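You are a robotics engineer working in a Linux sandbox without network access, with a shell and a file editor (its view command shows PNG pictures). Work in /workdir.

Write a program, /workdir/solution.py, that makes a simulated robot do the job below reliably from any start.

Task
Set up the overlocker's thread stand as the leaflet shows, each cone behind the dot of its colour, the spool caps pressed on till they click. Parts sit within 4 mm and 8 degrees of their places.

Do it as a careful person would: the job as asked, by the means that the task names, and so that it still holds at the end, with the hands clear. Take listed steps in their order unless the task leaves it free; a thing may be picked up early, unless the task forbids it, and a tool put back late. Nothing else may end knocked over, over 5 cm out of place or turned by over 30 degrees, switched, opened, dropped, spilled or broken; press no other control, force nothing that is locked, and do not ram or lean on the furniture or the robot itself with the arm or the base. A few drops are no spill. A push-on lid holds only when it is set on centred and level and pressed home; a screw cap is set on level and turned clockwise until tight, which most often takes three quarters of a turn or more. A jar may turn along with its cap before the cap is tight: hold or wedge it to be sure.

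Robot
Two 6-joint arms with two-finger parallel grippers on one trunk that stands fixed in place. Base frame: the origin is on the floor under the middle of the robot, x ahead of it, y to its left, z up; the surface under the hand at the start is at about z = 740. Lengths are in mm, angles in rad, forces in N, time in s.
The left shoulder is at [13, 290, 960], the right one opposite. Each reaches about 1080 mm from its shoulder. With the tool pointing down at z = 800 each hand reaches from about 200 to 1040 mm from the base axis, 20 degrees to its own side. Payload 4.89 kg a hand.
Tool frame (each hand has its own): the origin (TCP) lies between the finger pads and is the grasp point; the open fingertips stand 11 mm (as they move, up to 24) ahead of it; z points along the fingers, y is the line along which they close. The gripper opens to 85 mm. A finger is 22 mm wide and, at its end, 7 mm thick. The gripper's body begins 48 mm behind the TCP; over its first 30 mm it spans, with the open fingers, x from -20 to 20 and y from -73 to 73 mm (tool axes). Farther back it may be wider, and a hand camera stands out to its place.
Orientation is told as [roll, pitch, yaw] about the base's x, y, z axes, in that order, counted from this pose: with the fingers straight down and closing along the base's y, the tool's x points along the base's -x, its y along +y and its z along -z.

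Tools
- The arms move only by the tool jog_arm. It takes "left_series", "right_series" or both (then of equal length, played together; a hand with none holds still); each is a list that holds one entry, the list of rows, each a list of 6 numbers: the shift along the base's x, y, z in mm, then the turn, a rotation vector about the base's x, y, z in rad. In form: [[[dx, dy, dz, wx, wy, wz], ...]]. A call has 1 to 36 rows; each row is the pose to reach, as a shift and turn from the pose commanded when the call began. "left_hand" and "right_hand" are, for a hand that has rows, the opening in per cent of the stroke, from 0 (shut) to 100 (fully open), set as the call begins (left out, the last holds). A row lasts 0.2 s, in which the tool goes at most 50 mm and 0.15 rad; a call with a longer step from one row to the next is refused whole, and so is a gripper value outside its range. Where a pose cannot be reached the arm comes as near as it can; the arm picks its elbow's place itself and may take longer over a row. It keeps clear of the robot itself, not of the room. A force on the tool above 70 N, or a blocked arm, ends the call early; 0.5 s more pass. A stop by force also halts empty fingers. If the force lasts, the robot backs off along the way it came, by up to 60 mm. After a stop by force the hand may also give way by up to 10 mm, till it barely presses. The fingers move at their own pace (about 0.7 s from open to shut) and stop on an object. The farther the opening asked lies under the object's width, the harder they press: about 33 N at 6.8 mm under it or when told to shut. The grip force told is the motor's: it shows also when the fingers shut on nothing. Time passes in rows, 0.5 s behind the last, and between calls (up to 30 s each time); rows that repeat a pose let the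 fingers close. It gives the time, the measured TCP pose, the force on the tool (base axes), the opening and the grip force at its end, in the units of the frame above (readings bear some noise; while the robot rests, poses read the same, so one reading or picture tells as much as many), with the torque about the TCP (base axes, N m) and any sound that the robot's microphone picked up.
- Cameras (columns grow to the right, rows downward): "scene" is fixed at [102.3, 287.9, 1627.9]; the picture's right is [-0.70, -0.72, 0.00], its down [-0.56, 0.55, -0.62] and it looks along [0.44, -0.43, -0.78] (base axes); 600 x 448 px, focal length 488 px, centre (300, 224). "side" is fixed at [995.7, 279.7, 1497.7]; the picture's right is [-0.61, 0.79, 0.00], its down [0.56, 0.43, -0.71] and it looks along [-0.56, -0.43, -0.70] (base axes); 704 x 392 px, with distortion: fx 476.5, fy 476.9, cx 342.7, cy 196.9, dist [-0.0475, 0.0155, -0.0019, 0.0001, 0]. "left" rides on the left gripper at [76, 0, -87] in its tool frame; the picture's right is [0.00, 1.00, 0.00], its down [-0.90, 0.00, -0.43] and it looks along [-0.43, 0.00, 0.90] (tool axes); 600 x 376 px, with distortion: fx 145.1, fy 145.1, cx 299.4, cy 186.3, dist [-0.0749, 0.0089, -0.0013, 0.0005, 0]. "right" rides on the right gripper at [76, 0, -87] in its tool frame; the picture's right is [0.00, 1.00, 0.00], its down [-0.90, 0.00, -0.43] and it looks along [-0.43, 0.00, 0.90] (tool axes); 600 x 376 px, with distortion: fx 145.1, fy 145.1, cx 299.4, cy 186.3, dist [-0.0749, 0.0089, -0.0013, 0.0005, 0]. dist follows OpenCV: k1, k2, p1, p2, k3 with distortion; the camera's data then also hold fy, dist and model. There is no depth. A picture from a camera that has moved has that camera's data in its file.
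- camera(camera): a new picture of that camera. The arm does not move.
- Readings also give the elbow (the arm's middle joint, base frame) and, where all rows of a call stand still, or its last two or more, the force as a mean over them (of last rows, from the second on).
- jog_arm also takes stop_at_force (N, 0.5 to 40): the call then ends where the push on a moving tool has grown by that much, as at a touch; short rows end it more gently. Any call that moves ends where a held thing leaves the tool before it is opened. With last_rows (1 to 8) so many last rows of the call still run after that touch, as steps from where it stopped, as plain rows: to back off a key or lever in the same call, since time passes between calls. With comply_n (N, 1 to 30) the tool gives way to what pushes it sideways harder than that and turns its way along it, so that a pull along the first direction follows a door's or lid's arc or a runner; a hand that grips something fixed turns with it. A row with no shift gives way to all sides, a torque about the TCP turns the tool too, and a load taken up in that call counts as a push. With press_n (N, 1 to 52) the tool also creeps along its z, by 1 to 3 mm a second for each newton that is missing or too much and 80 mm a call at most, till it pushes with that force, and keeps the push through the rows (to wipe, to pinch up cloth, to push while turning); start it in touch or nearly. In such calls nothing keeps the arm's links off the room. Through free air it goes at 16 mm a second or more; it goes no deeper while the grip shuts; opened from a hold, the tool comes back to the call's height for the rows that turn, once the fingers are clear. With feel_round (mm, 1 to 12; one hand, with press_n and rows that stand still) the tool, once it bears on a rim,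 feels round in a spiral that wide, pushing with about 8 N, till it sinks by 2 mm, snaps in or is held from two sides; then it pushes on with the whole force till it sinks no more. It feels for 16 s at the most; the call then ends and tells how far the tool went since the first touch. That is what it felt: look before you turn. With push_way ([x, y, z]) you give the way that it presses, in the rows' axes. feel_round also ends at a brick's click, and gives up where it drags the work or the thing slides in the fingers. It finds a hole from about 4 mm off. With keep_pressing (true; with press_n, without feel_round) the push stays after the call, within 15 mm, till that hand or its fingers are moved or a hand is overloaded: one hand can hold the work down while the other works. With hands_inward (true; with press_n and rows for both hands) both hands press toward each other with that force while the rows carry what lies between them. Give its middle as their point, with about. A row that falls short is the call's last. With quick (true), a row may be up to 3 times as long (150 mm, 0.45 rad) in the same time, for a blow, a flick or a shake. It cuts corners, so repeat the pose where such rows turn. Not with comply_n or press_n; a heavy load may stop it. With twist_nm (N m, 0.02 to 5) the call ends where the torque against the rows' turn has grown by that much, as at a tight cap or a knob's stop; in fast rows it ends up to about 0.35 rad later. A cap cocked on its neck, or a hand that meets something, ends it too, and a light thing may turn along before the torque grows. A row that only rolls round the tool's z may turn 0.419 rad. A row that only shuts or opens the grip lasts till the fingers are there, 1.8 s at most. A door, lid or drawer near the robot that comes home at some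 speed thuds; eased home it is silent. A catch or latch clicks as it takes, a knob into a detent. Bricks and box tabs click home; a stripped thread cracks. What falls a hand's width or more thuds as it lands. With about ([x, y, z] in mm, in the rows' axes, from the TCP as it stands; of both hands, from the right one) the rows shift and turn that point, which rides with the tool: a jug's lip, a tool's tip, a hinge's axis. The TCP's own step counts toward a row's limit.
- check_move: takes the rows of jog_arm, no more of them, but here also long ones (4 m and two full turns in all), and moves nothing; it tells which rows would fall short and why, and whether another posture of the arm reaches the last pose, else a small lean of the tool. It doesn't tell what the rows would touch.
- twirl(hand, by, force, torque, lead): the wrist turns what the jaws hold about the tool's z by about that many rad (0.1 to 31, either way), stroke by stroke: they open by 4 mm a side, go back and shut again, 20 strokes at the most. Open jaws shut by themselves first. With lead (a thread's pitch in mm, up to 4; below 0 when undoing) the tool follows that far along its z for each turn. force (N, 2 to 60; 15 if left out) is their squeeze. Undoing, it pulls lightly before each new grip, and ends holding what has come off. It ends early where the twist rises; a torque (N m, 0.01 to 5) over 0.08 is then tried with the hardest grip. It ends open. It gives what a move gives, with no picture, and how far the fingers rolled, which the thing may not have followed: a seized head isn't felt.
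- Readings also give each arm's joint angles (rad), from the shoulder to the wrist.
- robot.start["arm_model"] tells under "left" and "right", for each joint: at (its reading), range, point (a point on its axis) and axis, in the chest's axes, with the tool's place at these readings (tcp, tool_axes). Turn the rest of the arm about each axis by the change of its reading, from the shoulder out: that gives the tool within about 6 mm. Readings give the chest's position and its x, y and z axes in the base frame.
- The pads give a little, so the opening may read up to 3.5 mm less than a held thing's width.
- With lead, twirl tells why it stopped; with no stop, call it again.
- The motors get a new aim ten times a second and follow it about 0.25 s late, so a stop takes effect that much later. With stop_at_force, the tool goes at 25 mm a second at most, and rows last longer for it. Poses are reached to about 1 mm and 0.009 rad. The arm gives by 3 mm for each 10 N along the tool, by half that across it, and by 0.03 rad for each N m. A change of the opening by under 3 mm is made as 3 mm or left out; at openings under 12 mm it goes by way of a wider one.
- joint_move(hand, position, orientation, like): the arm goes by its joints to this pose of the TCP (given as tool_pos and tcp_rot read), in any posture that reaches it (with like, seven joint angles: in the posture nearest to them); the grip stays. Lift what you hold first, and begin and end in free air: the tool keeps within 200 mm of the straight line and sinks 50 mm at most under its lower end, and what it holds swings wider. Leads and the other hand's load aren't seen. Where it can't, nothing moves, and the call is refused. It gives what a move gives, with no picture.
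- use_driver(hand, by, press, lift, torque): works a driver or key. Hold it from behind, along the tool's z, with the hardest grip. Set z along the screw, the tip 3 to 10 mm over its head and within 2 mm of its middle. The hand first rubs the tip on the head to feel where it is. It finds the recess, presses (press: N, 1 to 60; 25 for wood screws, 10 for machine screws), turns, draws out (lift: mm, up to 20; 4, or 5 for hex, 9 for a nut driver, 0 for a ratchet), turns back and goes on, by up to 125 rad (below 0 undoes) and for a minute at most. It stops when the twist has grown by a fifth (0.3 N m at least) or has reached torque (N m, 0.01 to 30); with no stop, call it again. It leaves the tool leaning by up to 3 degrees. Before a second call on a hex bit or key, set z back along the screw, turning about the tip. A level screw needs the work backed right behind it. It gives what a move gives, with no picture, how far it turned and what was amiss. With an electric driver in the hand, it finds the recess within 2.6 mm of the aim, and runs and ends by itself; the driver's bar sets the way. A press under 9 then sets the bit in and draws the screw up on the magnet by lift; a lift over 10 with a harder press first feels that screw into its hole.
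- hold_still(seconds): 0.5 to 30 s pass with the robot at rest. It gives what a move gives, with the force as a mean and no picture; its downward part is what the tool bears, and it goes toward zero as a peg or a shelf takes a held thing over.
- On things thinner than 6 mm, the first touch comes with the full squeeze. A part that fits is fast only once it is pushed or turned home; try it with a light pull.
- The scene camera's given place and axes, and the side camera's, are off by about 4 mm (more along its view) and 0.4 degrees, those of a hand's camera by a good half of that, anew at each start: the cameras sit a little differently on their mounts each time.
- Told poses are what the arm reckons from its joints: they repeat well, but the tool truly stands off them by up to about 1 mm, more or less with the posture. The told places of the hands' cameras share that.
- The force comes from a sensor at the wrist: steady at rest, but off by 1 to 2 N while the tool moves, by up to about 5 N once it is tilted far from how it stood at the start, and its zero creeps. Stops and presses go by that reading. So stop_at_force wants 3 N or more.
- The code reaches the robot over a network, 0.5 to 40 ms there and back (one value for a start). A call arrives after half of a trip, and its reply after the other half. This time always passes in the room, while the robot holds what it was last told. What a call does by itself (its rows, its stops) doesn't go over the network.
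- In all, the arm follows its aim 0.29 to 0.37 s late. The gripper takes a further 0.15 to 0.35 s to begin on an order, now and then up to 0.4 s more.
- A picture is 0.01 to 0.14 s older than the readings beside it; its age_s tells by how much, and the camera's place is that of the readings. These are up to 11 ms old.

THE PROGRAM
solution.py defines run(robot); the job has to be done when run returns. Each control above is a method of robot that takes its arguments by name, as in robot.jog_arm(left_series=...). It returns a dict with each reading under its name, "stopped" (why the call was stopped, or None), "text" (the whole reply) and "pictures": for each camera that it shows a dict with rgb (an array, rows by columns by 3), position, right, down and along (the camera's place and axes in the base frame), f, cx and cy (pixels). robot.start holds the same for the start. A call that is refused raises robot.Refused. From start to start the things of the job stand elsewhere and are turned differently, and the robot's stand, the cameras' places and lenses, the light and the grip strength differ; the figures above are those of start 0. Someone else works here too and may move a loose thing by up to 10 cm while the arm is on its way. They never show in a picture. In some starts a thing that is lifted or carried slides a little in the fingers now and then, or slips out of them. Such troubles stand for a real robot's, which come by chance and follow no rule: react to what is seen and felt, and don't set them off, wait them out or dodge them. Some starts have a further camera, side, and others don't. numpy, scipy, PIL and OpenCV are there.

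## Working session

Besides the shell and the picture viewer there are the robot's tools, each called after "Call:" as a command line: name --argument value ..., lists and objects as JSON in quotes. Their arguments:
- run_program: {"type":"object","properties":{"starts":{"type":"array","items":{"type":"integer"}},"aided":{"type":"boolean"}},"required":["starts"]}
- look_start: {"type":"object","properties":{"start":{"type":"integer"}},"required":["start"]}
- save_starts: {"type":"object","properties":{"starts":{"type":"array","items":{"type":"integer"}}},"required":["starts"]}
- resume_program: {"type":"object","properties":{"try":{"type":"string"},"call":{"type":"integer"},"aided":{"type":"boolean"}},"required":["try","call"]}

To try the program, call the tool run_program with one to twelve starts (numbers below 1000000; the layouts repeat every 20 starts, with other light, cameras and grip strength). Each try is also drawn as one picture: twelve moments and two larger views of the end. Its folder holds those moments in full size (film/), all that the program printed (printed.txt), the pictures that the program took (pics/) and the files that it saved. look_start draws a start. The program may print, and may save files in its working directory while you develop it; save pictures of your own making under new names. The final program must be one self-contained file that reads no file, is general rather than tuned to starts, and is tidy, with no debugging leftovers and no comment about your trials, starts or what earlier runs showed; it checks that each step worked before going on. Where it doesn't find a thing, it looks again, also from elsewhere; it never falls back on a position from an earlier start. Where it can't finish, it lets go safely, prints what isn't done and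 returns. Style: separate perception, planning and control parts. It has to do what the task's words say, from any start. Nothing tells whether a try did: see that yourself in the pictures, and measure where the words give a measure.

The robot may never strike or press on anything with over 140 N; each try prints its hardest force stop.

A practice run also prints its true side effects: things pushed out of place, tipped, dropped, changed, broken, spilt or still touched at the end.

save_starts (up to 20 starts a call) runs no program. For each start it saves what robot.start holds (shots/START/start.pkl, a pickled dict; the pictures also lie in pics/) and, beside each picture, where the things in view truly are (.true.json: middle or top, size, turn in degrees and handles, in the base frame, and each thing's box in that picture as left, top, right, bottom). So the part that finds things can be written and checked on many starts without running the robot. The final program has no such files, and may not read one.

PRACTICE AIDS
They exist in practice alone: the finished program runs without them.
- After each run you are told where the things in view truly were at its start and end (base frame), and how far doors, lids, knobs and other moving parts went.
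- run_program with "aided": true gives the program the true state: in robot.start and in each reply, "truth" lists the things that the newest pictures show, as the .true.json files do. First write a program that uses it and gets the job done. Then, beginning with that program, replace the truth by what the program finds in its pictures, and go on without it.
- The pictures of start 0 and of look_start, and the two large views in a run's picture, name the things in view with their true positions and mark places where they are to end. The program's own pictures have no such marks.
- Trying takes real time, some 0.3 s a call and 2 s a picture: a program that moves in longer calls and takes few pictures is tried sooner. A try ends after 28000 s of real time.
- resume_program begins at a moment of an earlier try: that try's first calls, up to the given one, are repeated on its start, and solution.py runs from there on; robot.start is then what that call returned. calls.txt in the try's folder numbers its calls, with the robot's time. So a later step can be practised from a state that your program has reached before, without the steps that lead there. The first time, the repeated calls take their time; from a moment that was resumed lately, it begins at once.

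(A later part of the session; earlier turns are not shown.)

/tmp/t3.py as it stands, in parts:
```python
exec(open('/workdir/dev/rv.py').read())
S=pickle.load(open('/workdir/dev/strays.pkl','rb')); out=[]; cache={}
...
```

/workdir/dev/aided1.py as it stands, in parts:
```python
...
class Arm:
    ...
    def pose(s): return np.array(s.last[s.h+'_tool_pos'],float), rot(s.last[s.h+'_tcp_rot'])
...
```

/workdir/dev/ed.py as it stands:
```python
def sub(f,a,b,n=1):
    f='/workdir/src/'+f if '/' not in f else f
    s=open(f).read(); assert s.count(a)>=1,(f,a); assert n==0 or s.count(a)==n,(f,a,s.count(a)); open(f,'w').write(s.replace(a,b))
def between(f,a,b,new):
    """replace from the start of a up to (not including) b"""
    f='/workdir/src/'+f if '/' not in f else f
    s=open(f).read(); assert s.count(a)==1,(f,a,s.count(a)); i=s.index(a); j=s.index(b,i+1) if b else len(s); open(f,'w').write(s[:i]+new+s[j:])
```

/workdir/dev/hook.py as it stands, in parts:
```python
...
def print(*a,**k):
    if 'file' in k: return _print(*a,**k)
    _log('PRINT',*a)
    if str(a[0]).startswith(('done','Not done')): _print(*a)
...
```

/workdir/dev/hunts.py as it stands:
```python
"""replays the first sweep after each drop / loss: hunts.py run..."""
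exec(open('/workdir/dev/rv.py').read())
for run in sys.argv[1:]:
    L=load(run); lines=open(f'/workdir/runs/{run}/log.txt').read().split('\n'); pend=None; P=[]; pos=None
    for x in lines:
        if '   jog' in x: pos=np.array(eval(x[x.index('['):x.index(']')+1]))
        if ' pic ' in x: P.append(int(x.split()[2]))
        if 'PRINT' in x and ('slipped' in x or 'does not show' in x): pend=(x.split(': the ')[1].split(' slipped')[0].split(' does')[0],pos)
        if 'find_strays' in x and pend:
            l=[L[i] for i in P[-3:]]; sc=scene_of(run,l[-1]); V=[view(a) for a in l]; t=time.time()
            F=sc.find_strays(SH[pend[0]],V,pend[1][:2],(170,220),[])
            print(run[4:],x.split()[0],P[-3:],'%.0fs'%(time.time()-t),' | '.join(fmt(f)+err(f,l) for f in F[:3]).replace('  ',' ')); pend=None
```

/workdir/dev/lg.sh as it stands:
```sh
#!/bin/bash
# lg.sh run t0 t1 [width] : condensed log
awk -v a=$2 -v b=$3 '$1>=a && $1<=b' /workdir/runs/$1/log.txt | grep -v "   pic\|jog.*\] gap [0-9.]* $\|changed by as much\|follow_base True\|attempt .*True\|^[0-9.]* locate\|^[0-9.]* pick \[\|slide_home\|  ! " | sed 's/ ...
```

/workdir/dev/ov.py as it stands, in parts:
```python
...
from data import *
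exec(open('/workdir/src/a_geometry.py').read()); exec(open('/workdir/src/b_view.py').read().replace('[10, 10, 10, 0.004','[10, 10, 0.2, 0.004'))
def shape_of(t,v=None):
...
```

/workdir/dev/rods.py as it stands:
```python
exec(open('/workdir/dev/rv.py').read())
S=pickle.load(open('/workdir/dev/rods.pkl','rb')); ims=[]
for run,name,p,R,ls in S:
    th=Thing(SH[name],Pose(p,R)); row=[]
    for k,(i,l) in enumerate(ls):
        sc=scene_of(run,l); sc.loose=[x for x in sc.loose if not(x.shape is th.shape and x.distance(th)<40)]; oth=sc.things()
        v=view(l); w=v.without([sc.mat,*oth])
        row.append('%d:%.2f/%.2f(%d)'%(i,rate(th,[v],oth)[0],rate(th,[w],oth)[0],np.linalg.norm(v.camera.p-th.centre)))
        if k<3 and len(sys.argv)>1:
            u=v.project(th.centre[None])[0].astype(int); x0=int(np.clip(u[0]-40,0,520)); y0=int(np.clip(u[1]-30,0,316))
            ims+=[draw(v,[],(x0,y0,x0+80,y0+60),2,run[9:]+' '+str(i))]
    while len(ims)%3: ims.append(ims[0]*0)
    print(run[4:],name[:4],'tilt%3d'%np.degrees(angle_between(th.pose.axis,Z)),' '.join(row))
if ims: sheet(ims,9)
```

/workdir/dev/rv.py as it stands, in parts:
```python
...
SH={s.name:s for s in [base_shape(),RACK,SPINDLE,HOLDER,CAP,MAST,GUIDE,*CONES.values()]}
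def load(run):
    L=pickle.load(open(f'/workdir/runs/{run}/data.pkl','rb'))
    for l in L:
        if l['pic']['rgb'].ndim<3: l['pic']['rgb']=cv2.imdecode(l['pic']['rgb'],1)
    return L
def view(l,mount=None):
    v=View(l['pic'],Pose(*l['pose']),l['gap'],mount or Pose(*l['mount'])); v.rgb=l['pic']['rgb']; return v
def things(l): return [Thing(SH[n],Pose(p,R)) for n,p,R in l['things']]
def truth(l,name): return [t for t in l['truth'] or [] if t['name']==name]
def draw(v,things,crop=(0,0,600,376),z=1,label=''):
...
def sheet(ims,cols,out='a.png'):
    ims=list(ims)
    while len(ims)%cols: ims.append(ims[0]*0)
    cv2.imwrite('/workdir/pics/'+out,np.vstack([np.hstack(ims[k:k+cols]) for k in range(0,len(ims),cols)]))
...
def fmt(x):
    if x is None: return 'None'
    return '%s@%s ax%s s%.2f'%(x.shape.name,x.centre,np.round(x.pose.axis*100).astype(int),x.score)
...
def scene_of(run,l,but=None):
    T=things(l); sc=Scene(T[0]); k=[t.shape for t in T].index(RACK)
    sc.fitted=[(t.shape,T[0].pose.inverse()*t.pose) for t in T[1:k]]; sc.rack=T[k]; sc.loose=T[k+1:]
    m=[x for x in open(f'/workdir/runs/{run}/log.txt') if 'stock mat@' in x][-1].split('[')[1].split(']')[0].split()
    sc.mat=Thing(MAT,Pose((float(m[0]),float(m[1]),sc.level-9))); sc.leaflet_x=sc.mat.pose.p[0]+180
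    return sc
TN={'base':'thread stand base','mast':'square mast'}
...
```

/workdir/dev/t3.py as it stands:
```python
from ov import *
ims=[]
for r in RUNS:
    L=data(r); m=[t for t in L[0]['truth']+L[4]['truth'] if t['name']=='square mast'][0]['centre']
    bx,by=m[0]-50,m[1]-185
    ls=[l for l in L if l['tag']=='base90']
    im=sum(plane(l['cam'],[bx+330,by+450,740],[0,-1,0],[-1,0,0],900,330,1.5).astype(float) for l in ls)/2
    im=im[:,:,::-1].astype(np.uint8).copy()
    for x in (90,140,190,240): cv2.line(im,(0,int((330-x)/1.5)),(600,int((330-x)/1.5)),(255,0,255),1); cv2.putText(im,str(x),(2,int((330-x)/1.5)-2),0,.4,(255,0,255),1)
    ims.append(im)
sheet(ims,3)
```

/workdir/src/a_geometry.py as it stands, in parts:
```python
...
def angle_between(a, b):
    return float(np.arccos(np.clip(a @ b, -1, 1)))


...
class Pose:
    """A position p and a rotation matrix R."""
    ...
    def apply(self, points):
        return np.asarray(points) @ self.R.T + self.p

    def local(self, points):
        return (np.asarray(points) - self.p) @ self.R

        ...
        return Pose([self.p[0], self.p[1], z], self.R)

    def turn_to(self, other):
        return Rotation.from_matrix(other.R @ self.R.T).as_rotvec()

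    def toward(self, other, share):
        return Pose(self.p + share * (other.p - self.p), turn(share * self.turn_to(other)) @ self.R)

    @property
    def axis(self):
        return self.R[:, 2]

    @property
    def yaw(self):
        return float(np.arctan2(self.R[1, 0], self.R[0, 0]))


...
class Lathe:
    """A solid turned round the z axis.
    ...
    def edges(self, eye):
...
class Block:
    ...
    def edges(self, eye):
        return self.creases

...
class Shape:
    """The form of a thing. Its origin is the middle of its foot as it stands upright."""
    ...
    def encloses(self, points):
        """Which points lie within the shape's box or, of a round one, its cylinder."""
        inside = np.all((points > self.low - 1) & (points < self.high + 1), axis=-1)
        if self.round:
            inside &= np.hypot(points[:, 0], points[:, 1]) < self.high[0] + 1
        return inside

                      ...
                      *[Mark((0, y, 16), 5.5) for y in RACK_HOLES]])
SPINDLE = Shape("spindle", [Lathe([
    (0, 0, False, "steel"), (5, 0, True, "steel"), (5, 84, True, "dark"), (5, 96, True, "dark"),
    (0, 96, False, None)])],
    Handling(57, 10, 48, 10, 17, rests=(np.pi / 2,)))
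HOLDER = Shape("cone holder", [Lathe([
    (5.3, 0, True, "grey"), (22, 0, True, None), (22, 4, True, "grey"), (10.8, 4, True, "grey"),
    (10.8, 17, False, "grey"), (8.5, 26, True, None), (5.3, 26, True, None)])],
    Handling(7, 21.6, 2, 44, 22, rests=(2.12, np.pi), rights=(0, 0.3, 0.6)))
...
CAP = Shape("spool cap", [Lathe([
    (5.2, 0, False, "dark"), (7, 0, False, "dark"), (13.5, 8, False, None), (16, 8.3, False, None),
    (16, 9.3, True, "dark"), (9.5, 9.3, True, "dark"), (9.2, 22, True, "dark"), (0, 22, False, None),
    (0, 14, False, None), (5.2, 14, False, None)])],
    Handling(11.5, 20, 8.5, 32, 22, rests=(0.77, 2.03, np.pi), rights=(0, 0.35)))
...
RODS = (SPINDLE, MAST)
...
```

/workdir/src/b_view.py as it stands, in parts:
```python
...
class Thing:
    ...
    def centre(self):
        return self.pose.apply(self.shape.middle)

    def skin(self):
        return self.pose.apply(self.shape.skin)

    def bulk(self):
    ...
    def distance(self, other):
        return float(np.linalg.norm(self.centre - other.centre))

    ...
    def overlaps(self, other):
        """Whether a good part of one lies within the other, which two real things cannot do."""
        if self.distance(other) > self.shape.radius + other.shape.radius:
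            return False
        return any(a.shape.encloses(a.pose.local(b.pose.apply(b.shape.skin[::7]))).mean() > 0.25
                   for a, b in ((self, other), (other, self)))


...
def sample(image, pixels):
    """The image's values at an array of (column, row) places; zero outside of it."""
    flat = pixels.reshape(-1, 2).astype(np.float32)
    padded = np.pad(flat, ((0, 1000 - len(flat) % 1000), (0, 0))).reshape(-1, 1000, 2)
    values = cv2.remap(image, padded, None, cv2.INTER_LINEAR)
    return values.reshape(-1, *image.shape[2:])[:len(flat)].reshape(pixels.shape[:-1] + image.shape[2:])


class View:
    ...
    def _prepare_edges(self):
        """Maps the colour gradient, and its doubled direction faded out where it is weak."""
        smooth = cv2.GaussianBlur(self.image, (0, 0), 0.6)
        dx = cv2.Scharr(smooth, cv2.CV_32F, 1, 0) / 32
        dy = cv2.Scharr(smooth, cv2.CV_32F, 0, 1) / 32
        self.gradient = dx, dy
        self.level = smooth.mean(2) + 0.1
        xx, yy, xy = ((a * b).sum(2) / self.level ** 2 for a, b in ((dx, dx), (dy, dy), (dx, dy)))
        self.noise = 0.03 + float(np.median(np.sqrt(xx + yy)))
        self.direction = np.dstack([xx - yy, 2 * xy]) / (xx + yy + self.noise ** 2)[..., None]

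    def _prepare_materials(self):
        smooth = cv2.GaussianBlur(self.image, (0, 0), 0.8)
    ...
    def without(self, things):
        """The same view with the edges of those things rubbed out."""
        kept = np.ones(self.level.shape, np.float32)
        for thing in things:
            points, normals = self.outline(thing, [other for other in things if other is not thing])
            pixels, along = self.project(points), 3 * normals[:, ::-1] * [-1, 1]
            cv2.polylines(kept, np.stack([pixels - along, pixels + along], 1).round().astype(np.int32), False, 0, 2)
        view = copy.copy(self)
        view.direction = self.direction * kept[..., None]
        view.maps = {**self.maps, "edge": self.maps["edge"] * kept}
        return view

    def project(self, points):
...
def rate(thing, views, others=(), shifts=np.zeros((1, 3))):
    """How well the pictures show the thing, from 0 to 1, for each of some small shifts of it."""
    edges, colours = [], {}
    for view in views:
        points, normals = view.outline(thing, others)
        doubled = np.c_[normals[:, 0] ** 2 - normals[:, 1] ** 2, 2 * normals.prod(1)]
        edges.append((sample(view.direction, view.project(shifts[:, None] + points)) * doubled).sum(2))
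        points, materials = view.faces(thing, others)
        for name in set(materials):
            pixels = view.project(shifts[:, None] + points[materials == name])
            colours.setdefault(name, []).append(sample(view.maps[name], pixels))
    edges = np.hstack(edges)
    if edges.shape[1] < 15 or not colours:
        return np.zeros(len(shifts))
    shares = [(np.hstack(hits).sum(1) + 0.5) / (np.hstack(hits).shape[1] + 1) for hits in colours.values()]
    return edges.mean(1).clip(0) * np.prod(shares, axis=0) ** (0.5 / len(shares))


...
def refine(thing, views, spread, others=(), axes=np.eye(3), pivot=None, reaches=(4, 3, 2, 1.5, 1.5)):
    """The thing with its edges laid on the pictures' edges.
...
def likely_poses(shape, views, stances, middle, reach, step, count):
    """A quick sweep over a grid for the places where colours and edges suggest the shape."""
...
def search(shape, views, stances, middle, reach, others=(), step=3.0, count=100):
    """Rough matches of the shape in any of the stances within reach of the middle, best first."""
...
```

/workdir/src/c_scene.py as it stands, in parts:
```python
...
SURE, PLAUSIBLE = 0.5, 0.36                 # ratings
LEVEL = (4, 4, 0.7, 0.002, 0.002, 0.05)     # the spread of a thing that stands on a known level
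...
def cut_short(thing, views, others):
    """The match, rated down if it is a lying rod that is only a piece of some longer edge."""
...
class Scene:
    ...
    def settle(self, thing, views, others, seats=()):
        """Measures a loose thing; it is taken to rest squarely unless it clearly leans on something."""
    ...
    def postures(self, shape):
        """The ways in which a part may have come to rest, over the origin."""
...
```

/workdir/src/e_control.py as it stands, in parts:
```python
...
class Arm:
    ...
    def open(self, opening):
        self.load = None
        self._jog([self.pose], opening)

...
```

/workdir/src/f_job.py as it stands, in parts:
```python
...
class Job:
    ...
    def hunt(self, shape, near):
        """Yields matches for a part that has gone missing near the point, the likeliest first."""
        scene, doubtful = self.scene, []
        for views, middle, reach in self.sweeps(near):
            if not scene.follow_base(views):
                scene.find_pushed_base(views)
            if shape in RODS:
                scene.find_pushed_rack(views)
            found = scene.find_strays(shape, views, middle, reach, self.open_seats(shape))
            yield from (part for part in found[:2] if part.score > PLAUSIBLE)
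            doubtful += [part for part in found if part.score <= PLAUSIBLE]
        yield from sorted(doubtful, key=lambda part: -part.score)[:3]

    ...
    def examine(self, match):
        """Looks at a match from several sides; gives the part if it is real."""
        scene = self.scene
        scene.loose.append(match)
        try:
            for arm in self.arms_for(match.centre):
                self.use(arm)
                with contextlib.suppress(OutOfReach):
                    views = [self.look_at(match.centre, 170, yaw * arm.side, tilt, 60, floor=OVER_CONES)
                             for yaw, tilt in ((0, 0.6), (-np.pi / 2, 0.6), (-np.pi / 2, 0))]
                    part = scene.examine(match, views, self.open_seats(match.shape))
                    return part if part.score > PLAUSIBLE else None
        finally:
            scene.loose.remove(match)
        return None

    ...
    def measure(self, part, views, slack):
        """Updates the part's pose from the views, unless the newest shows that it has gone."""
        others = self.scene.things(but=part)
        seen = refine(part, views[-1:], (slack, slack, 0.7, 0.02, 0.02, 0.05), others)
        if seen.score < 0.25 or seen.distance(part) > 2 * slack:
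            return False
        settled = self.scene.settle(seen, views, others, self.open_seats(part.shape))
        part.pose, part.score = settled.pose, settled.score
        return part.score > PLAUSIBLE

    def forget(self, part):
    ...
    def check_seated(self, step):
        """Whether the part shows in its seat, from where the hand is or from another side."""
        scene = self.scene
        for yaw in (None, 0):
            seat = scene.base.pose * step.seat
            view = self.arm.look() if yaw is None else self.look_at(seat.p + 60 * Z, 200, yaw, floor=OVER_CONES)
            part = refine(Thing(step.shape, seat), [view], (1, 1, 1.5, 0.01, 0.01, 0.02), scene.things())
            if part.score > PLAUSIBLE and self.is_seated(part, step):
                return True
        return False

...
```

View /workdir/pics/a.png

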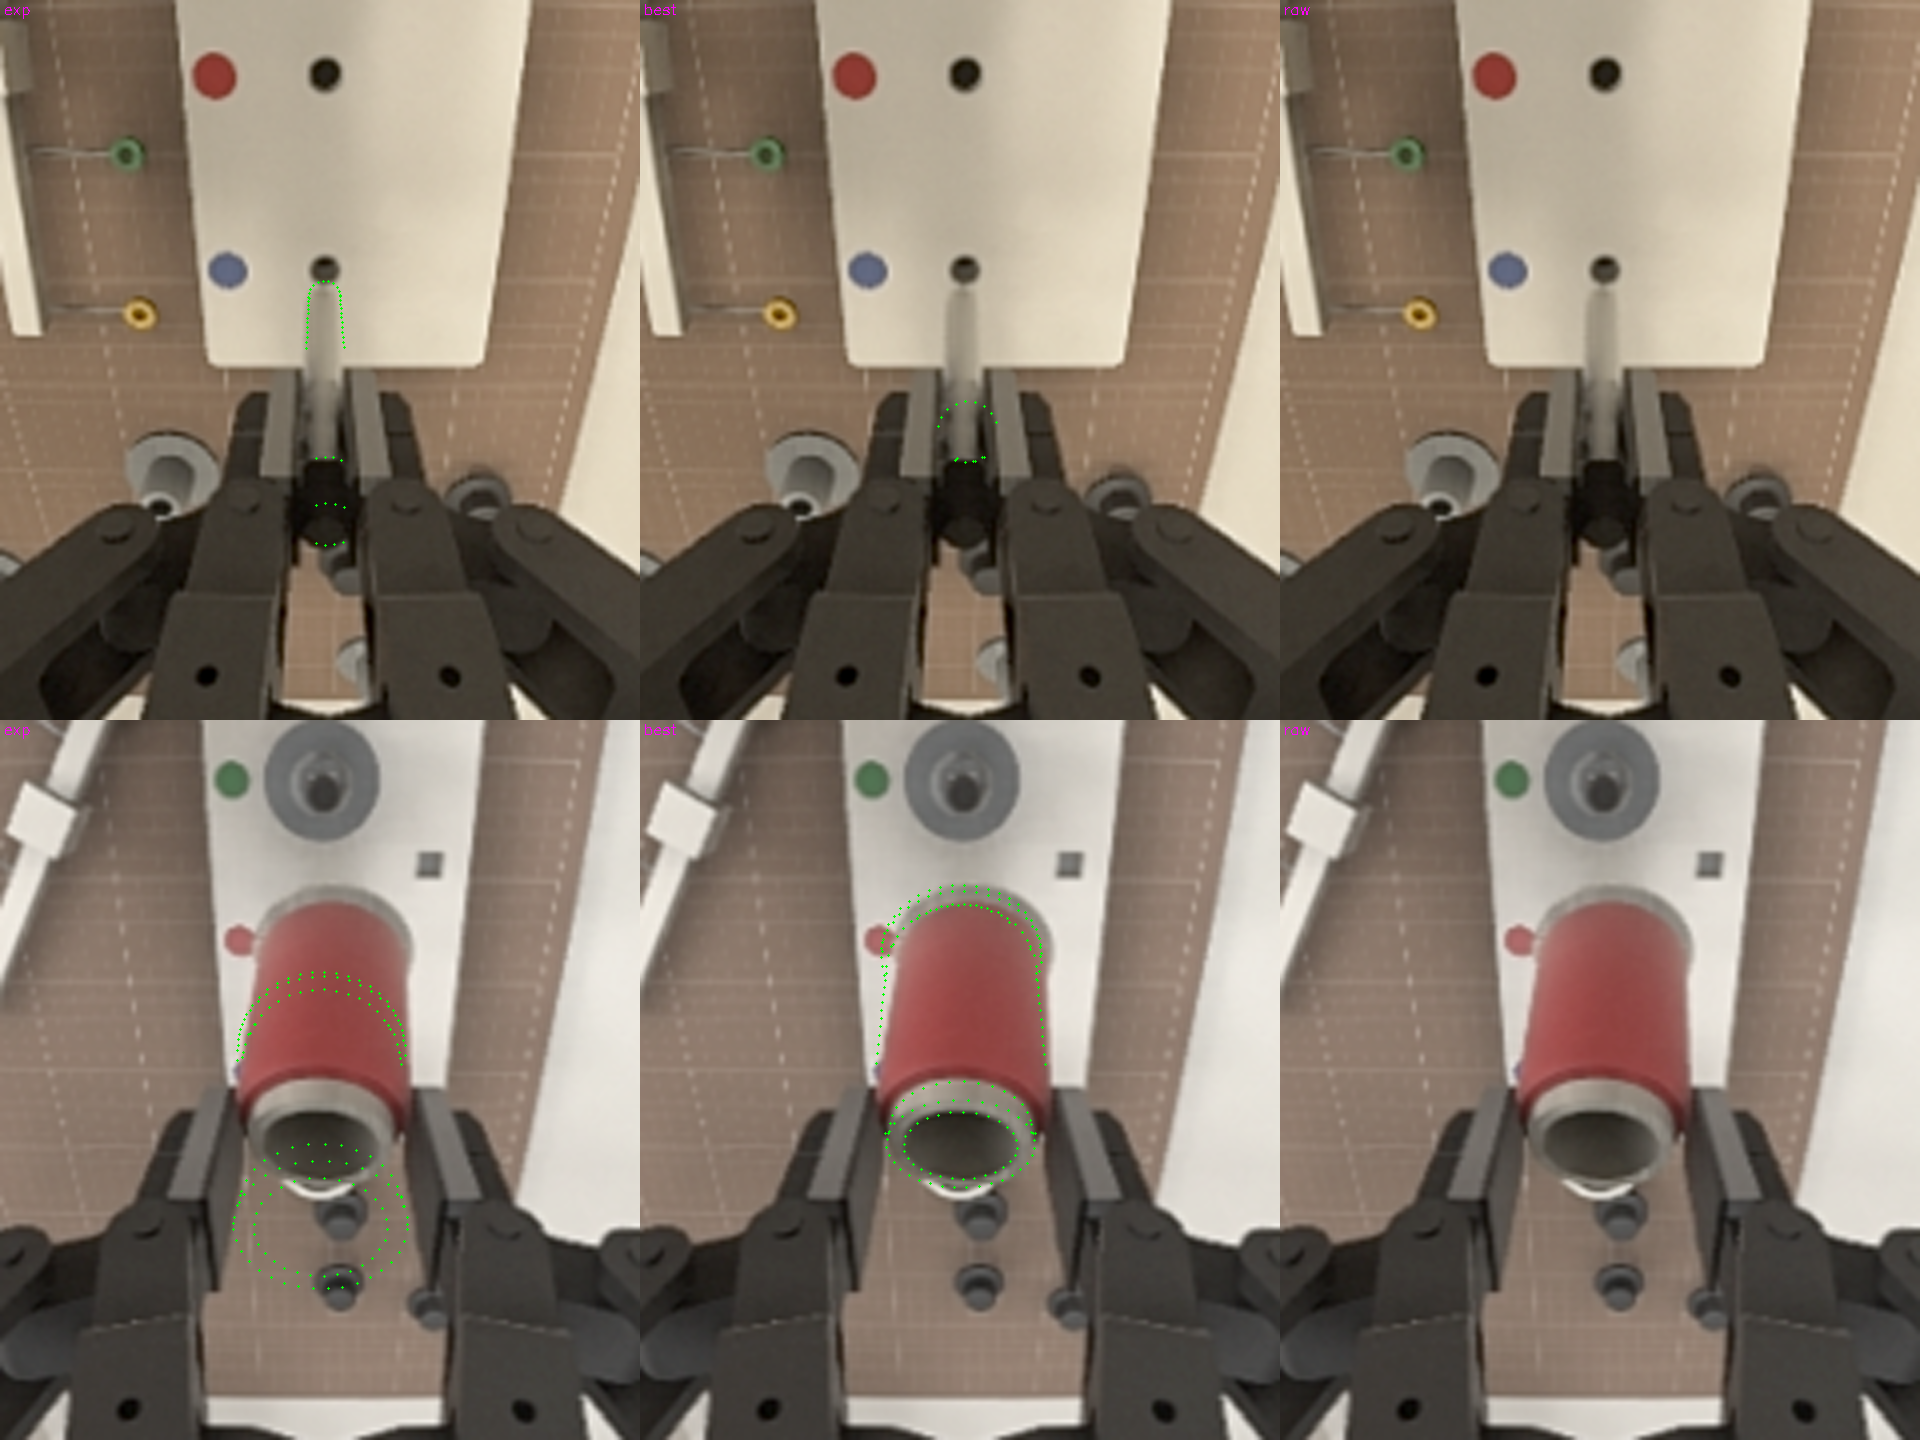

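```bash
cd /workdir && python - <<'E'
exec(open('dev/ed.py').read())
sub('/workdir/dev/rv.py','''    m=[x for x in open(f'/workdir/runs/{run}/log.txt') if 'stock mat@' in x][-1].split('[')[1].split(']')[0].split()
''','''    m=[x for x in open(f'/workdir/runs/{run}/log.txt') if 'stock mat@' in x]
    m=m[-1].split('[')[1].split(']')[0].split() if m else sc.rack.pose.p[:2]+[-100,-275]
''')
E
python /tmp/t3.py && python dev/rods.py 1
```

```text
012_start2 spindle@[ 409.7 -102.9  807.1] ax[ 16 -66  73] s0.57 [37, 38, 39, 40, 41, 43, 44, 47]
012_start5 spindle@[517.4 -39.8 778. ] ax[-50  87   0] s0.28 [56, 57, 62, 67, 68]
013_start4 spindle@[470.2  87.  820.6] ax[  0   0 100] s0.67 [19, 20, 21, 22, 23, 24, 25]
013_start4 spindle@[474.5 -38.4 820.5] ax[  0   0 100] s0.74 [32, 33, 34, 37, 38, 39, 40, 41]
013_start4 mast@[492.8 213.9 754.2] ax[   0 -100    0] s0.76 [433, 435, 436, 437, 440, 441, 442, 444]
014_start25 spindle@[524.  110.2 796.7] ax[  0   0 100] s0.38 [24, 25, 26, 28, 29, 32, 36, 37]
014_start25 spindle@[495.4 114.9 754. ] ax[-88 -48   0] s0.36 [50, 51, 53, 55, 57, 58, 66, 67]
014_start25 spindle@[602.6 193.4 796.8] ax[18  8 98] s0.43 [53, 54, 55, 56, 57, 66, 71, 72]
014_start25 spindle@[ 425.3 -228.8  753.8] ax[-100   -6    0] s0.46 [92, 93, 94, 95, 96, 97, 98, 99]
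014_start26 spindle@[734.2 361.1 753.9] ax[-38  93   0] s0.53 [19, 20, 21, 22]
014_start26 spindle@[ 737.1 -182.6  754.1] ax[-95 -30   0] s0.42 [32, 33, 34, 35, 40, 41, 42, 43]
014_start26 mast@[791.2 141.8 847.9] ax[  0   0 100] s0.57 [182, 183]
014_start26 mast@[748.3 215.9 754. ] ax[-42  91   0] s0.75 [184, 186, 187, 200, 203, 204, 207, 208]
014_start27 spindle@[668.3 247.1 796.8] ax[  0   0 100] s0.49 [29, 30, 31, 32, 33, 34, 35, 36]
014_start27 spindle@[613.4 249.8 753.8] ax[-100    0    0] s0.43 [43, 44, 45, 48, 51, 52, 58, 59]
014_start3 spindle@[473.5 129.2 796.7] ax[  0   0 100] s0.42 [19, 20, 21, 22, 23, 24, 28, 29]
014_start3 spindle@[447.1 116.6 753.8] ax[-64 -77   0] s0.36 [42, 45, 47, 49, 50, 51, 55, 58]
014_start3 spindle@[484.  -61.5 820.6] ax[  0   0 100] s0.62 [45, 46, 47, 50, 51, 52, 53, 54]
014_start3 spindle@[451.2 115.7 754.1] ax[-57 -82   0] s0.35 [220, 221, 222, 223, 235]
start2 spin tilt 42 37:0.56/0.25(207) 38:0.69/0.35(213) 39:0.51/0.38(232) 40:0.63/0.44(215) 41:0.61/0.40(228) 43:0.37/0.28(328) 44:0.60/0.36(263) 47:0.51/0.28(314)
start5 spin tilt 90 56:0.31/0.12(231) 57:0.28/0.21(255) 62:0.28/0.14(265) 67:0.32/0.24(207) 68:0.29/0.28(264)
start4 spin tilt  0 19:0.48/0.42(196) 20:0.58/0.56(214) 21:0.57/0.42(206) 22:0.66/0.38(166) 23:0.72/0.68(165) 24:0.66/0.71(165) 25:0.78/0.72(189)
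start4 spin tilt  0 32:0.74/0.65(196) 33:0.69/0.68(216) 34:0.67/0.65(202) 37:0.67/0.65(271) 38:0.74/0.59(166) 39:0.76/0.70(165) 40:0.93/0.93(166) 41:0.72/0.67(189)
start4 mast tilt 89 433:0.82/0.70(267) 435:0.84/0.50(274) 436:0.59/0.58(166) 437:0.69/0.57(165) 440:0.25/0.22(266) 441:0.87/0.76(267) 442:0.74/0.51(267) 444:0.79/0.68(290)
start25 spin tilt  0 24:0.22/0.19(226) 25:0.40/0.36(236) 26:0.33/0.32(232) 28:0.36/0.34(288) 29:0.24/0.22(270) 32:0.59/0.56(312) 36:0.45/0.45(162) 37:0.50/0.44(164)
start25 spin tilt 90 50:0.42/0.38(270) 51:0.12/0.01(284) 53:0.42/0.32(323) 55:0.39/0.34(272) 57:0.36/0.32(329) 58:0.35/0.31(304) 66:0.40/0.35(290) 67:0.29/0.22(306)
start25 spin tilt 10 53:0.39/0.35(228) 54:0.64/0.56(255) 55:0.32/0.33(232) 56:0.46/0.16(327) 57:0.40/0.33(260) 66:0.30/0.19(273) 71:0.39/0.15(326) 72:0.43/0.37(261)
start25 spin tilt 89 92:0.46/0.46(185) 93:0.50/0.50(279) 94:0.49/0.49(284) 95:0.51/0.51(262) 96:0.44/0.44(171) 97:0.43/0.43(172) 98:0.38/0.38(179) 99:0.44/0.44(185)
start26 spin tilt 90 19:0.48/0.45(262) 20:0.59/0.57(302) 21:0.54/0.51(283) 22:0.49/0.46(181)
start26 spin tilt 90 32:0.44/0.38(276) 33:0.45/0.40(308) 34:0.51/0.44(246) 35:0.44/0.37(289) 40:0.48/0.39(308) 41:0.44/0.36(320) 42:0.31/0.26(167) 43:0.37/0.33(169)
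start26 mast tilt  0 182:0.49/0.47(174) 183:0.58/0.49(173)
start26 mast tilt 89 184:0.83/0.80(279) 186:0.25/0.23(303) 187:0.78/0.74(328) 200:0.84/0.82(293) 203:0.76/0.72(170) 204:0.67/0.63(170) 207:0.79/0.70(192) 208:0.62/0.53(179)
start27 spin tilt  0 29:0.24/0.24(220) 30:0.63/0.63(234) 31:0.42/0.36(235) 32:0.46/0.39(186) 33:0.54/0.43(168) 34:0.57/0.53(168) 35:0.43/0.31(309) 36:0.31/0.20(256)
start27 spin tilt 90 43:0.48/0.48(252) 44:0.40/0.40(229) 45:0.39/0.39(176) 48:0.40/0.41(312) 51:0.43/0.43(325) 52:0.46/0.46(303) 58:0.38/0.37(175) 59:0.37/0.37(176)
start3 spin tilt  0 19:0.35/0.32(223) 20:0.35/0.28(238) 21:0.47/0.46(231) 22:0.26/0.25(316) 23:0.37/0.33(277) 24:0.44/0.44(267) 28:0.51/0.45(169) 29:0.49/0.47(171)
start3 spin tilt 89 42:0.33/0.29(309) 45:0.43/0.37(298) 47:0.27/0.22(329) 49:0.39/0.34(325) 50:0.40/0.36(300) 51:0.27/0.23(281) 55:0.40/0.34(268) 58:0.44/0.45(258)
start3 spin tilt  0 45:0.50/0.51(201) 46:0.63/0.56(219) 47:0.45/0.43(206) 50:0.58/0.48(281) 51:0.62/0.61(171) 52:0.74/0.57(170) 53:0.81/0.65(170) 54:0.70/0.58(197)
start3 spin tilt 89 220:0.40/0.40(265) 221:0.33/0.34(325) 222:0.30/0.26(310) 223:0.31/0.28(233) 235:0.43/0.43(309)
```

View /workdir/pics/a.png

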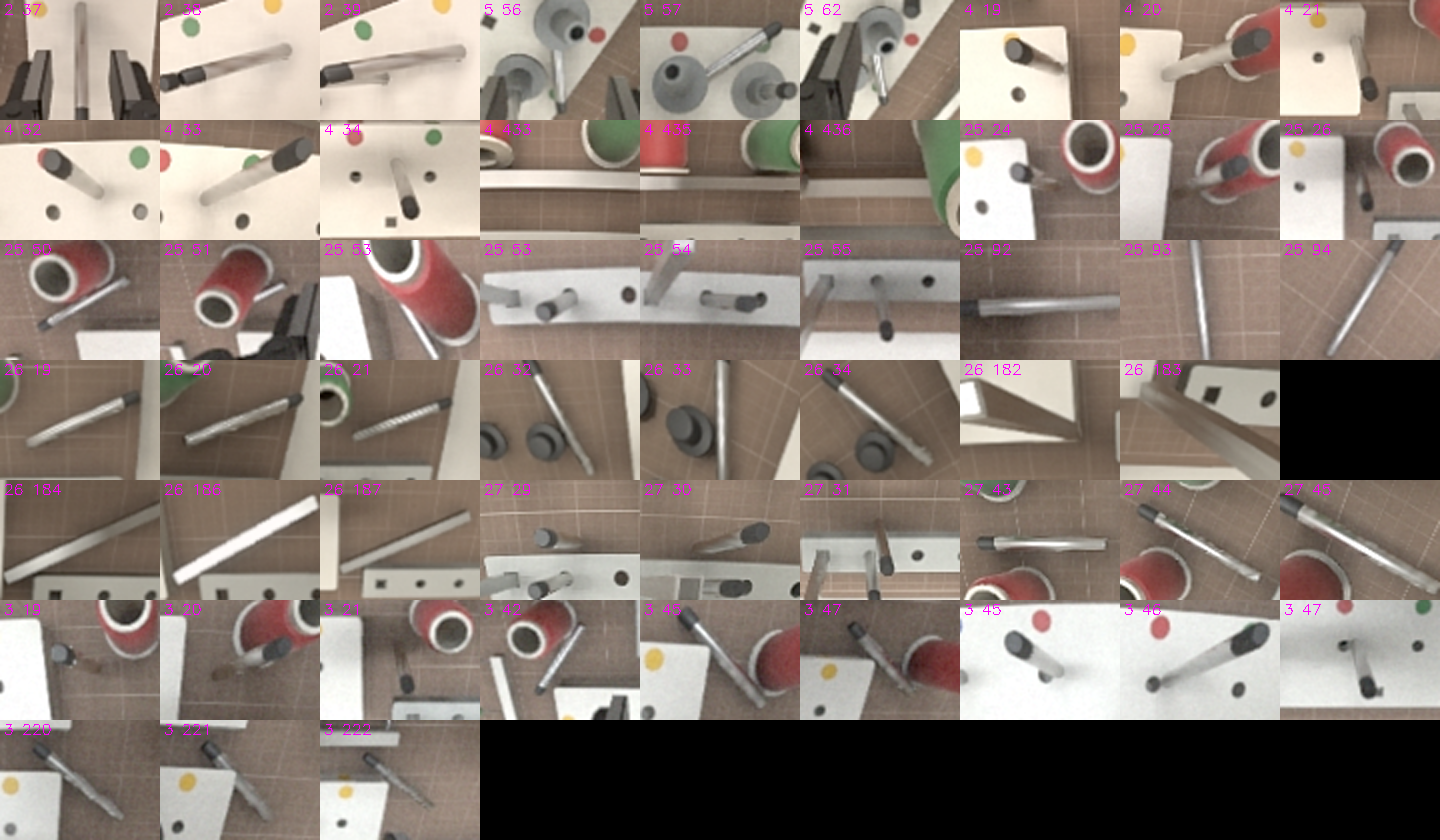

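```bash
cd /workdir && cat > /tmp/t4.py <<'E'
exec(open('/workdir/dev/rv.py').read())
S=pickle.load(open('/workdir/dev/rods.pkl','rb'))
def sp(r): return Shape("spindle",[Lathe([(0,0,False,"steel"),(r,0,True,"steel"),(r,83.9,False,None),(5,84,True,"dark"),(5,96,True,"dark"),(0,96,False,None)])],SPINDLE.handling)
rs=(4.99,4.5,4,3.5,3); SP=[sp(r) for r in rs]
for run,name,p,R,ls in S:
    if name!='spindle': continue
    th=Thing(SH[name],Pose(p,R)); W=[]
    sc=scene_of(run,ls[0][1]); sc.loose=[x for x in sc.loose if not(x.shape is th.shape and x.distance(th)<40)]; oth=sc.things()
    for k,(i,l) in enumerate(ls[:4]): W.append(view(l).without([sc.mat,*oth]))
    print(run[4:],'tilt%3d z%d'%(np.degrees(angle_between(th.pose.axis,Z)),th.centre[2]),' '.join('%.2f'%refine(Thing(s,th.pose),W,LEVEL,oth).score for s in SP))
E
python /tmp/t4.py
```

```text
start2 tilt 42 z807 0.36 0.36 0.34 0.31 0.30
start5 tilt 90 z777 0.15 0.14 0.15 0.19 0.19
start4 tilt  0 z820 0.50 0.52 0.53 0.51 0.48
start4 tilt  0 z820 0.68 0.68 0.64 0.58 0.49
start25 tilt  0 z796 0.31 0.30 0.29 0.28 0.27
start25 tilt 90 z753 0.28 0.35 0.37 0.38 0.39
start25 tilt 10 z796 0.42 0.42 0.37 0.32 0.28
start25 tilt 89 z753 0.47 0.54 0.58 0.62 0.61
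start26 tilt 90 z753 0.53 0.60 0.60 0.59 0.57
start26 tilt 90 z754 0.36 0.39 0.43 0.47 0.47
start27 tilt  0 z796 0.46 0.47 0.44 0.41 0.37
start27 tilt 90 z753 0.40 0.47 0.56 0.57 0.58
start3 tilt  0 z796 0.34 0.35 0.34 0.29 0.23
start3 tilt 89 z753 0.31 0.34 0.37 0.41 0.41
start3 tilt  0 z820 0.51 0.48 0.49 0.46 0.42
start3 tilt 89 z754 0.32 0.35 0.36 0.36 0.35
```

```bash
cd /workdir && python - <<'E'
exec(open('dev/ed.py').read())
sub('a_geometry.py','''SPINDLE = Shape("spindle", [Lathe([
    (0, 0, False, "steel"), (5, 0, True, "steel"), (5, 84, True, "dark"), (5, 96, True, "dark"),
    (0, 96, False, None)])],''','''SPINDLE = Shape("spindle", [Lathe([     # the shaft's flanks mirror what it lies on, so it looks slim
    (0, 0, False, None), (5, 0, False, None), (4.2, 0.1, True, "steel"), (4.2, 83.9, False, None),
    (5, 84, True, "dark"), (5, 96, True, "dark"), (0, 96, False, None)])],''')
sub('b_view.py','''    def skin(self):
        return self.pose.apply(self.shape.skin)
''','''    @property
    def plausible(self):
        return self.score > (0.26 if self.shape in RODS else 0.35)

    def skin(self):
        return self.pose.apply(self.shape.skin)
''')
sub('b_view.py','''        self.direction = np.dstack([xx - yy, 2 * xy]) / (xx + yy + self.noise ** 2)[..., None]
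''','''        self.direction = np.dstack([xx - yy, 2 * xy]) / (xx + yy + self.noise ** 2)[..., None]
        self.weight = np.ones_like(self.level)
''')
sub('b_view.py','''        view.direction = self.direction * kept[..., None]
''','''        view.direction, view.weight = self.direction * kept[..., None], 0.4 + 0.6 * kept
''')
sub('b_view.py','''    edges, colours = [], {}
''','''    edges, weight, colours = [], 1e-9, {}
''')
sub('b_view.py','''        edges.append((sample(view.direction, view.project(shifts[:, None] + points)) * doubled).sum(2))
''','''        pixels = view.project(shifts[:, None] + points)
        edges.append((sample(view.direction, pixels) * doubled).sum(2))
        weight += sample(view.weight, pixels).clip(0.4).sum(1)
''')
sub('b_view.py','''    return edges.mean(1).clip(0) * np.prod''','''    return edges.sum(1).clip(0) / weight * np.prod''')
sub('f_job.py','''            yield from (part for part in found[:2] if part.score > PLAUSIBLE)
            doubtful += [part for part in found if part.score <= PLAUSIBLE]''','''            yield from (part for part in found[:2] if part.plausible)
            doubtful += [part for part in found if not part.plausible]''')
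sub('f_job.py','''return part if part.score > PLAUSIBLE else None''','''return part if part.plausible else None''')
sub('f_job.py','''        if seen.score < 0.25 or seen''','''        if seen.score < (0.17 if part.shape in RODS else 0.25) or seen''')
sub('f_job.py','''        return part.score > PLAUSIBLE
''','''        return part.plausible
''')
sub('f_job.py','''            if part.score > PLAUSIBLE and self.is_seated''','''            if part.score > PLAUSIBLE and self.is_seated''')
E
python dev/hunts.py 014_start3 014_start25 014_start26 014_start27 015_start111 015_start112 015_start118| cut -c1-250
```

```text
start3 136.5 [19, 20, 21] 4s spindle@[473.8 128.9 797. ] ax[ 0  0 100] s0.40 err[-0.2 -0.1 0. ] t0 | spindle@[628.9 -74. 788.1] ax[ 0  0 100] s0.15 err[ 154.9 -203.  -8.9] t0
start3 293.7 [45, 46, 47] 4s spindle@[445.8 118.5 754.3] ax[-58 -81  0] s0.34 err[-0.2 2.5 0.3] t90
start3 653.6 [109, 110, 111] 3s cone holder@[ 410. -149.9 761.9] ax[ 0  0 100] s0.64 err[-0.  0.1 -0.1] t0 | cone holder@[245.5 -46.7 754.5] ax[ 35 78 -52] s0.29 err[-164.5 103.3  -7.5] t0
start3 728.8 [123, 124, 125] 3s cone holder@[ 548.7 -389.  762.1] ax[ 0  0 100] s0.68 err[-0.3 0.  0.1] t0
start3 939.6 [157, 158, 159] 3s spool cap@[ 639.7 -221.7 751.4] ax[  0  0 -100] s0.96 err[139.7 18.3 -8.6] t0
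start3 1076.6 [177, 178, 179] 3s spool cap@[ 447.7 -324.4 760.8] ax[  0  0 -100] s0.68 err[-52.3 -84.4  0.8] t0
start3 1237.0 [200, 201, 202] 3s spool cap@[ 614.8 -170.4 750.6] ax[  0  0 -100] s0.83 err[114.8 69.6 -9.4] t0
start3 1354.2 [220, 221, 222] 5s thread guide@[406.5 -1.3 758.8] ax[ 0  0 100] s0.76 err[-0.5 0.6 -0.2] t0 | thread guide@[408.3 24.2 782.3] ax[ 0  0 100] s0.17 err[39.3 26.3 23.3] t0
start25 170.2 [24, 25, 26] 4s spindle@[523.9 110.3 797.8] ax[ 0  0 100] s0.30 err[0.9 0.3 0.8] t0
start25 342.4 [53, 54, 55] 4s spindle@[496.4 115.4 755.1] ax[-88 -47  0] s0.37 err[1.4 2.4 1.1] t90
start25 1215.2 [197, 198, 199] 5s red cone@[495.5 143.5 782.5] ax[ 0  0 100] s0.67 err[ 1.5 -0.5 0.5] t0
start26 140.2 [19, 20, 21] 4s spindle@[733.3 361. 753.1] ax[-37 93  0] s0.62 err[ 0.3 -1. -0.9] t90 | spindle@[731.7 362.3 776.4] ax[-27 77 -58] s0.29 err[-1.3 0.3 22.4] t90
start26 248.5 [33, 34, 35] 4s 
start26 641.3 [98, 99, 100] 3s 
start26 864.2 [133, 134, 135] 5s green cone@[720. 180.8 782. ] ax[ 0  0 100] s0.70 err[-0. -0.2 -0. ] t0
start26 982.9 [152, 153, 154] 3s spool cap@[ 748.7 -249.4 758.2] ax[  0  0 -100] s0.78 err[ -4.3 -48.4 -1.8] t0
start26 1152.7 [182, 183, 184] 4s 
start26 1347.9 [214, 215, 216] 5s thread guide@[618.7  9.5 758. ] ax[ 0  0 100] s0.73 err[-0.3 -0.4 -1. ] t0 | thread guide@[530.6  9.6 760.7] ax[11 -3 99] s0.29 err[-50.5 -0.6 -0.4] t0
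start27 198.0 [29, 30, 31] 3s spindle@[668.2 247.3 796.4] ax[ 0  0 100] s0.49 err[ 1.2 -0.7 -0.6] t0
start27 698.8 [108, 109, 110] 5s blue cone@[492.7 107.1 769.1] ax[-100  6  -7] s0.36 err[-1.3 0.1 -7.9] t106
start27 1065.1 [167, 168, 169] 3s spool cap@[ 663.7 -153.3 760. ] ax[  0  0 -100] s0.65 err[13.7 36.7 0. ] t0
start27 1227.5 [194, 195, 196] 5s thread guide@[551.1  6.8 758.6] ax[ 0  0 100] s0.78 err[ 0.1 -0.4 -0.4] t0 | thread guide@[555.1  9.9 783.4] ax[ 0  0 100] s0.27 err[42.1 3.2 24.4] t0
start111 719.8 [113, 114, 115] 5s thread guide@[432.7 -38.9 758.3] ax[ 0  0 100] s0.75
start112 428.1 [67, 68, 69] 5s red cone@[488. -91. 806.6] ax[ 0  0 100] s0.55
start118 163.2 [22, 23, 24] 4s spindle@[ 543. -143.9 777.1] ax[ 3 100  0] s0.50
```

```bash
cd /workdir && dev/lg.sh 014_start26 195 262 200; echo ....; dev/lg.sh 014_start26 615 675 200; echo ....; dev/lg.sh 014_start26 1128 1200 200; grep -n "FAULT" runs/014_start26/log.txt
```

```text
195.6 short 13.8 spindle@[736.3 -87.2 816.2] ax[0 0 100] s0.00 (err [-2.7 -3.2 -4.8] tilt 8)
199.8 short 13.6 spindle@[738.8 -85.5 816. ] ax[0 0 100] s0.00 (err [-3.2 -3.5 -5. ] tilt 8)
203.9 short 13.6 spindle@[737.4 -87.9 816.1] ax[0 0 100] s0.00 (err [-2.6 -3.9 -4.9] tilt 8)
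208.1 short 13.6 spindle@[737.1 -84.5 816.1] ax[0 0 100] s0.00 (err [-2.9 -3.5 -4.9] tilt 9)
212.3 short 13.3 spindle@[738.9 -87. 815.8] ax[0 0 100] s0.00 (err [-3.1 -4. -5.2] tilt 9)
218.0 short 13.5 spindle@[735.8 -86.5 816. ] ax[0 0 100] s0.00 (err [-3.2 -3.5 -5. ] tilt 9)
221.0 measure_load [View, spindle@[736.8 -86.1 841.4] ax[2 1 100] s0.00 (err [-3.2 -4.1 -3.6] tilt 9)] -> spindle@[736.2 -86.7 835.9] ax[4 3 100] s0.41 (err [-3.8 -4.7 -9.1] tilt 9)
225.8 short 7.9 spindle@[735.4 -89.1 810.5] ax[-1 0 100] s0.00 (err [-3.6 -5.1 -10.5] tilt 13)
235.2 check_seated [spindle at -96] -> False
235.2 PRINT spindle at -96: the spindle does not show in its seat
248.5 find_pushed -> P[794.8 284.2 749. ] z[0 0 100] y[0 100 0]
248.5 find_strays -> [spindle@[737.7 -185.1 750. ] ax[-96 -27 5] s0.24 (err [0.7 -3.1 -4. ] tilt 90)]
....
615.0 measure [cone holder@[758.6 -355. 762.7] ax[0 0 100] s0.72 (err [-0.4 1. 0.7] tilt 0)] -> True
617.4 measure [cone holder@[758.6 -355. 762.8] ax[0 0 100] s0.63 (err [-0.4 1. 0.8] tilt 0)] -> True
621.0 PRINT FAULT cone holder row 22 of 30 [741.3, -97.5, 891.6]
628.6 PRINT cone holder at -32: the cone holder slipped out of the right hand
641.3 find_strays -> []
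655.0 find_strays -> []
673.1 find_strays -> []
673.1 PRINT cone holder at -32: no cone holder was found
....
1128.0 measure [mast@[794.8 195.2 823.2] ax[0 0 100] s0.58 (err [-0.2 0.2 -0.8] tilt 0)] -> True
1132.7 measure [mast@[794.9 194.6 823.5] ax[0 0 100] s0.64 (err [-0.1 -0.4 -0.5] tilt 0)] -> True
1135.5 PRINT FAULT mast row 6 of 19 [791.0, 149.7, 959.5]
1139.6 PRINT mast at +0: the mast slipped out of the left hand
1152.7 find_pushed -> P[794.6 284.6 749. ] z[0 0 100] y[0 100 0]
1152.7 find_strays -> []
1168.9 find_pushed -> P[794.2 284.2 748.7] z[0 0 100] y[0 100 0]
1168.9 find_strays -> [mast@[924. -41.6 767.6] ax[3 -100 -6] s0.23 (err [175. -258.6 13.6] tilt 90), mast@[897.7 638.7 793.4] ax[-27 -77 58] s0.23 (err [148.7 421.7 39.4] tilt 90)]
1190.2 find_pushed -> P[794. 284.9 748.3] z[0 0 100] y[0 100 0]
1190.2 find_strays -> [mast@[920. -22.8 774.5] ax[5 -99 -9] s0.22 (err [171. -239.8 20.5] tilt 90)]
75:123.0 PRINT FAULT spindle row 6 of 35 [755.7, 311.7, 877.8]
454:621.0 PRINT FAULT cone holder row 22 of 30 [741.3, -97.5, 891.6]
638:846.6 PRINT FAULT green cone row 11 of 25 [717.7, 186.6, 880.2]
734:966.9 PRINT FAULT spool cap row 1 of 22 [748.6, -248.8, 829.1]
882:1135.5 PRINT FAULT mast row 6 of 19 [791.0, 149.7, 959.5]
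1004:1331.9 PRINT FAULT thread guide row 1 of 24 [619.8, 9.1, 810.6]
```

```bash
cd /workdir && python - <<'E'
exec(open('dev/rv.py').read())
run='014_start26'; L=load(run)
l=[L[i] for i in (33,34,35)]; sc=scene_of(run,l[-1]); V=[view(a) for a in l]; oth=sc.things()
W=[v.without([sc.mat,*oth]) for v in V]
F=search(SPINDLE,W,sc.postures(SPINDLE),(737,-90),(170,220),oth,count=200)
print(len(F),[fmt(f) for f in F[:3]])
s=sc.settle(F[0],W,oth); print(fmt(s),fmt(cut_short(s,W,oth)),[fmt(t) for t in sc.loose if t.overlaps(s)])
print([ (t['centre'],t['tilt']) for t in truth(L[98],'cone holder')], [fmt(t) for t in things(L[98]) if t.shape is CAP])
sheet([draw(view(L[i]),[],(200,40,440,220),2,i) for i in (98,99,100)],3)
E
```

```text
200 ['spindle@[ 736.  -182.   753.8] ax[-94 -34   0] s0.44', 'spindle@[ 738.  -185.   744.8] ax[-94 -34   0] s0.39', 'spindle@[ 724. -172.  780.] ax[-63 -53 -56] s0.37']
spindle@[ 737.2 -183.6  753.6] ax[-96 -29   0] s0.45 spindle@[ 737.2 -183.6  753.6] ax[-96 -29   0] s0.45 []
[([626.0, -205.0, 762.0], 0), ([737.0, 42.0, 786.0], 0), ([788.0, -197.0, 762.0], 120), ([524.0, -265.0, 759.0], 19)] ['spool cap@[ 748.9 -249.3  759.1] ax[  0   0 100] s0.00', 'spool cap@[ 808.6 -269.2  758.7] ax[  0   0 100] s0.00', 'spool cap@[ 808.2 -209.7  759. ] ax[  0   0 100] s0.00', 'spool cap@[ 749.2 -189.6  759.4] ax[  0   0 100] s0.00']
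```

View /workdir/pics/a.png

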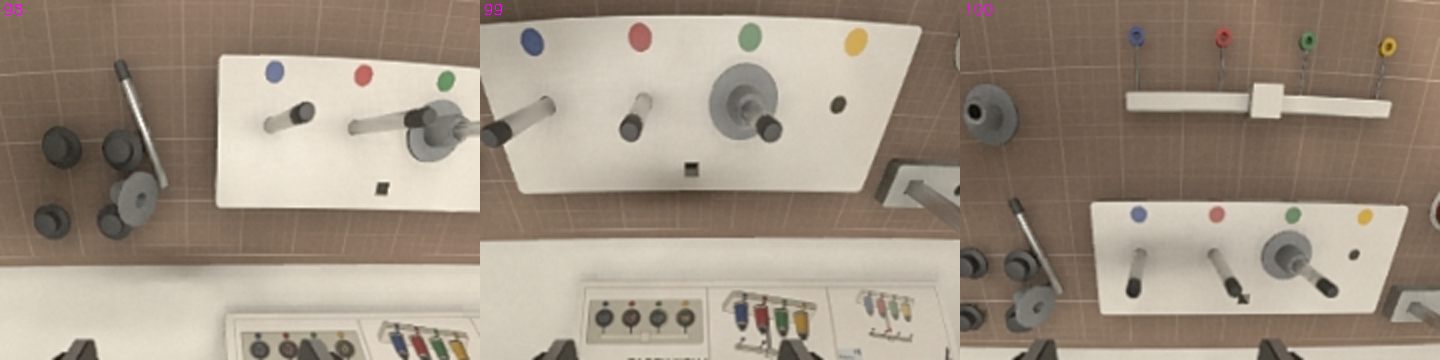

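```bash
cd /workdir && python - <<'E'
exec(open('dev/rv.py').read())
run='014_start26'; L=load(run)
l=[L[i] for i in (33,34,35)]; sc=scene_of(run,l[-1]); V=[view(a) for a in l]; oth=sc.things()
W=[v.without([sc.mat,*oth]) for v in V]
for c in ((737,-90),(812,-86),(811,-88),(810,-87)):
    P=likely_poses(SPINDLE,W,sc.postures(SPINDLE),c,(170,220),3.0,200)
    C=np.array([p.apply(SPINDLE.middle) for p in P]); near=np.linalg.norm(C-[737,-183,754],axis=1)<8
    print(c,np.nonzero(near)[0][:5], len(set(map(tuple,(C[:,:2]//25).tolist()))), (C[:,0]>870).sum())
l=[L[i] for i in (98,99,100)]; sc=scene_of(run,l[-1]); V=[view(a) for a in l]; oth=sc.things()
W=[v.without([sc.mat,*oth]) for v in V]
F=search(HOLDER,W,sc.postures(HOLDER),(741,-97),(170,220),[],count=200); print([fmt(f) for f in F[:3]])
for o in oth:
    if o.distance(F[0])<60: print(fmt(o),[round(a.shape.encloses(a.pose.local(b.pose.apply(b.shape.skin[::7]))).mean(),2) for a,b in((o,F[0]),(F[0],o))])
print(fmt(sc.settle(F[0],W,oth)))
E
```

```text
(737, -90) [173] 16 189
(812, -86) [] 15 200
(811, -88) [] 16 200
(810, -87) [] 17 200
['cone holder@[ 788.  -198.   762.7] ax[-19 -83 -52] s0.54', 'cone holder@[ 789.  -198.   762.7] ax[ -8 -85 -52] s0.50', 'cone holder@[ 786.  -196.   762.7] ax[-29 -80 -52] s0.48']
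spool cap@[ 808.2 -209.7  759. ] ax[  0   0 100] s0.00 [np.float64(0.09), np.float64(0.29)]
spool cap@[ 749.2 -189.6  759.4] ax[  0   0 100] s0.00 [np.float64(0.0), np.float64(0.0)]
cone holder@[ 787.6 -197.1  762.7] ax[-23 -82 -52] s0.55
```

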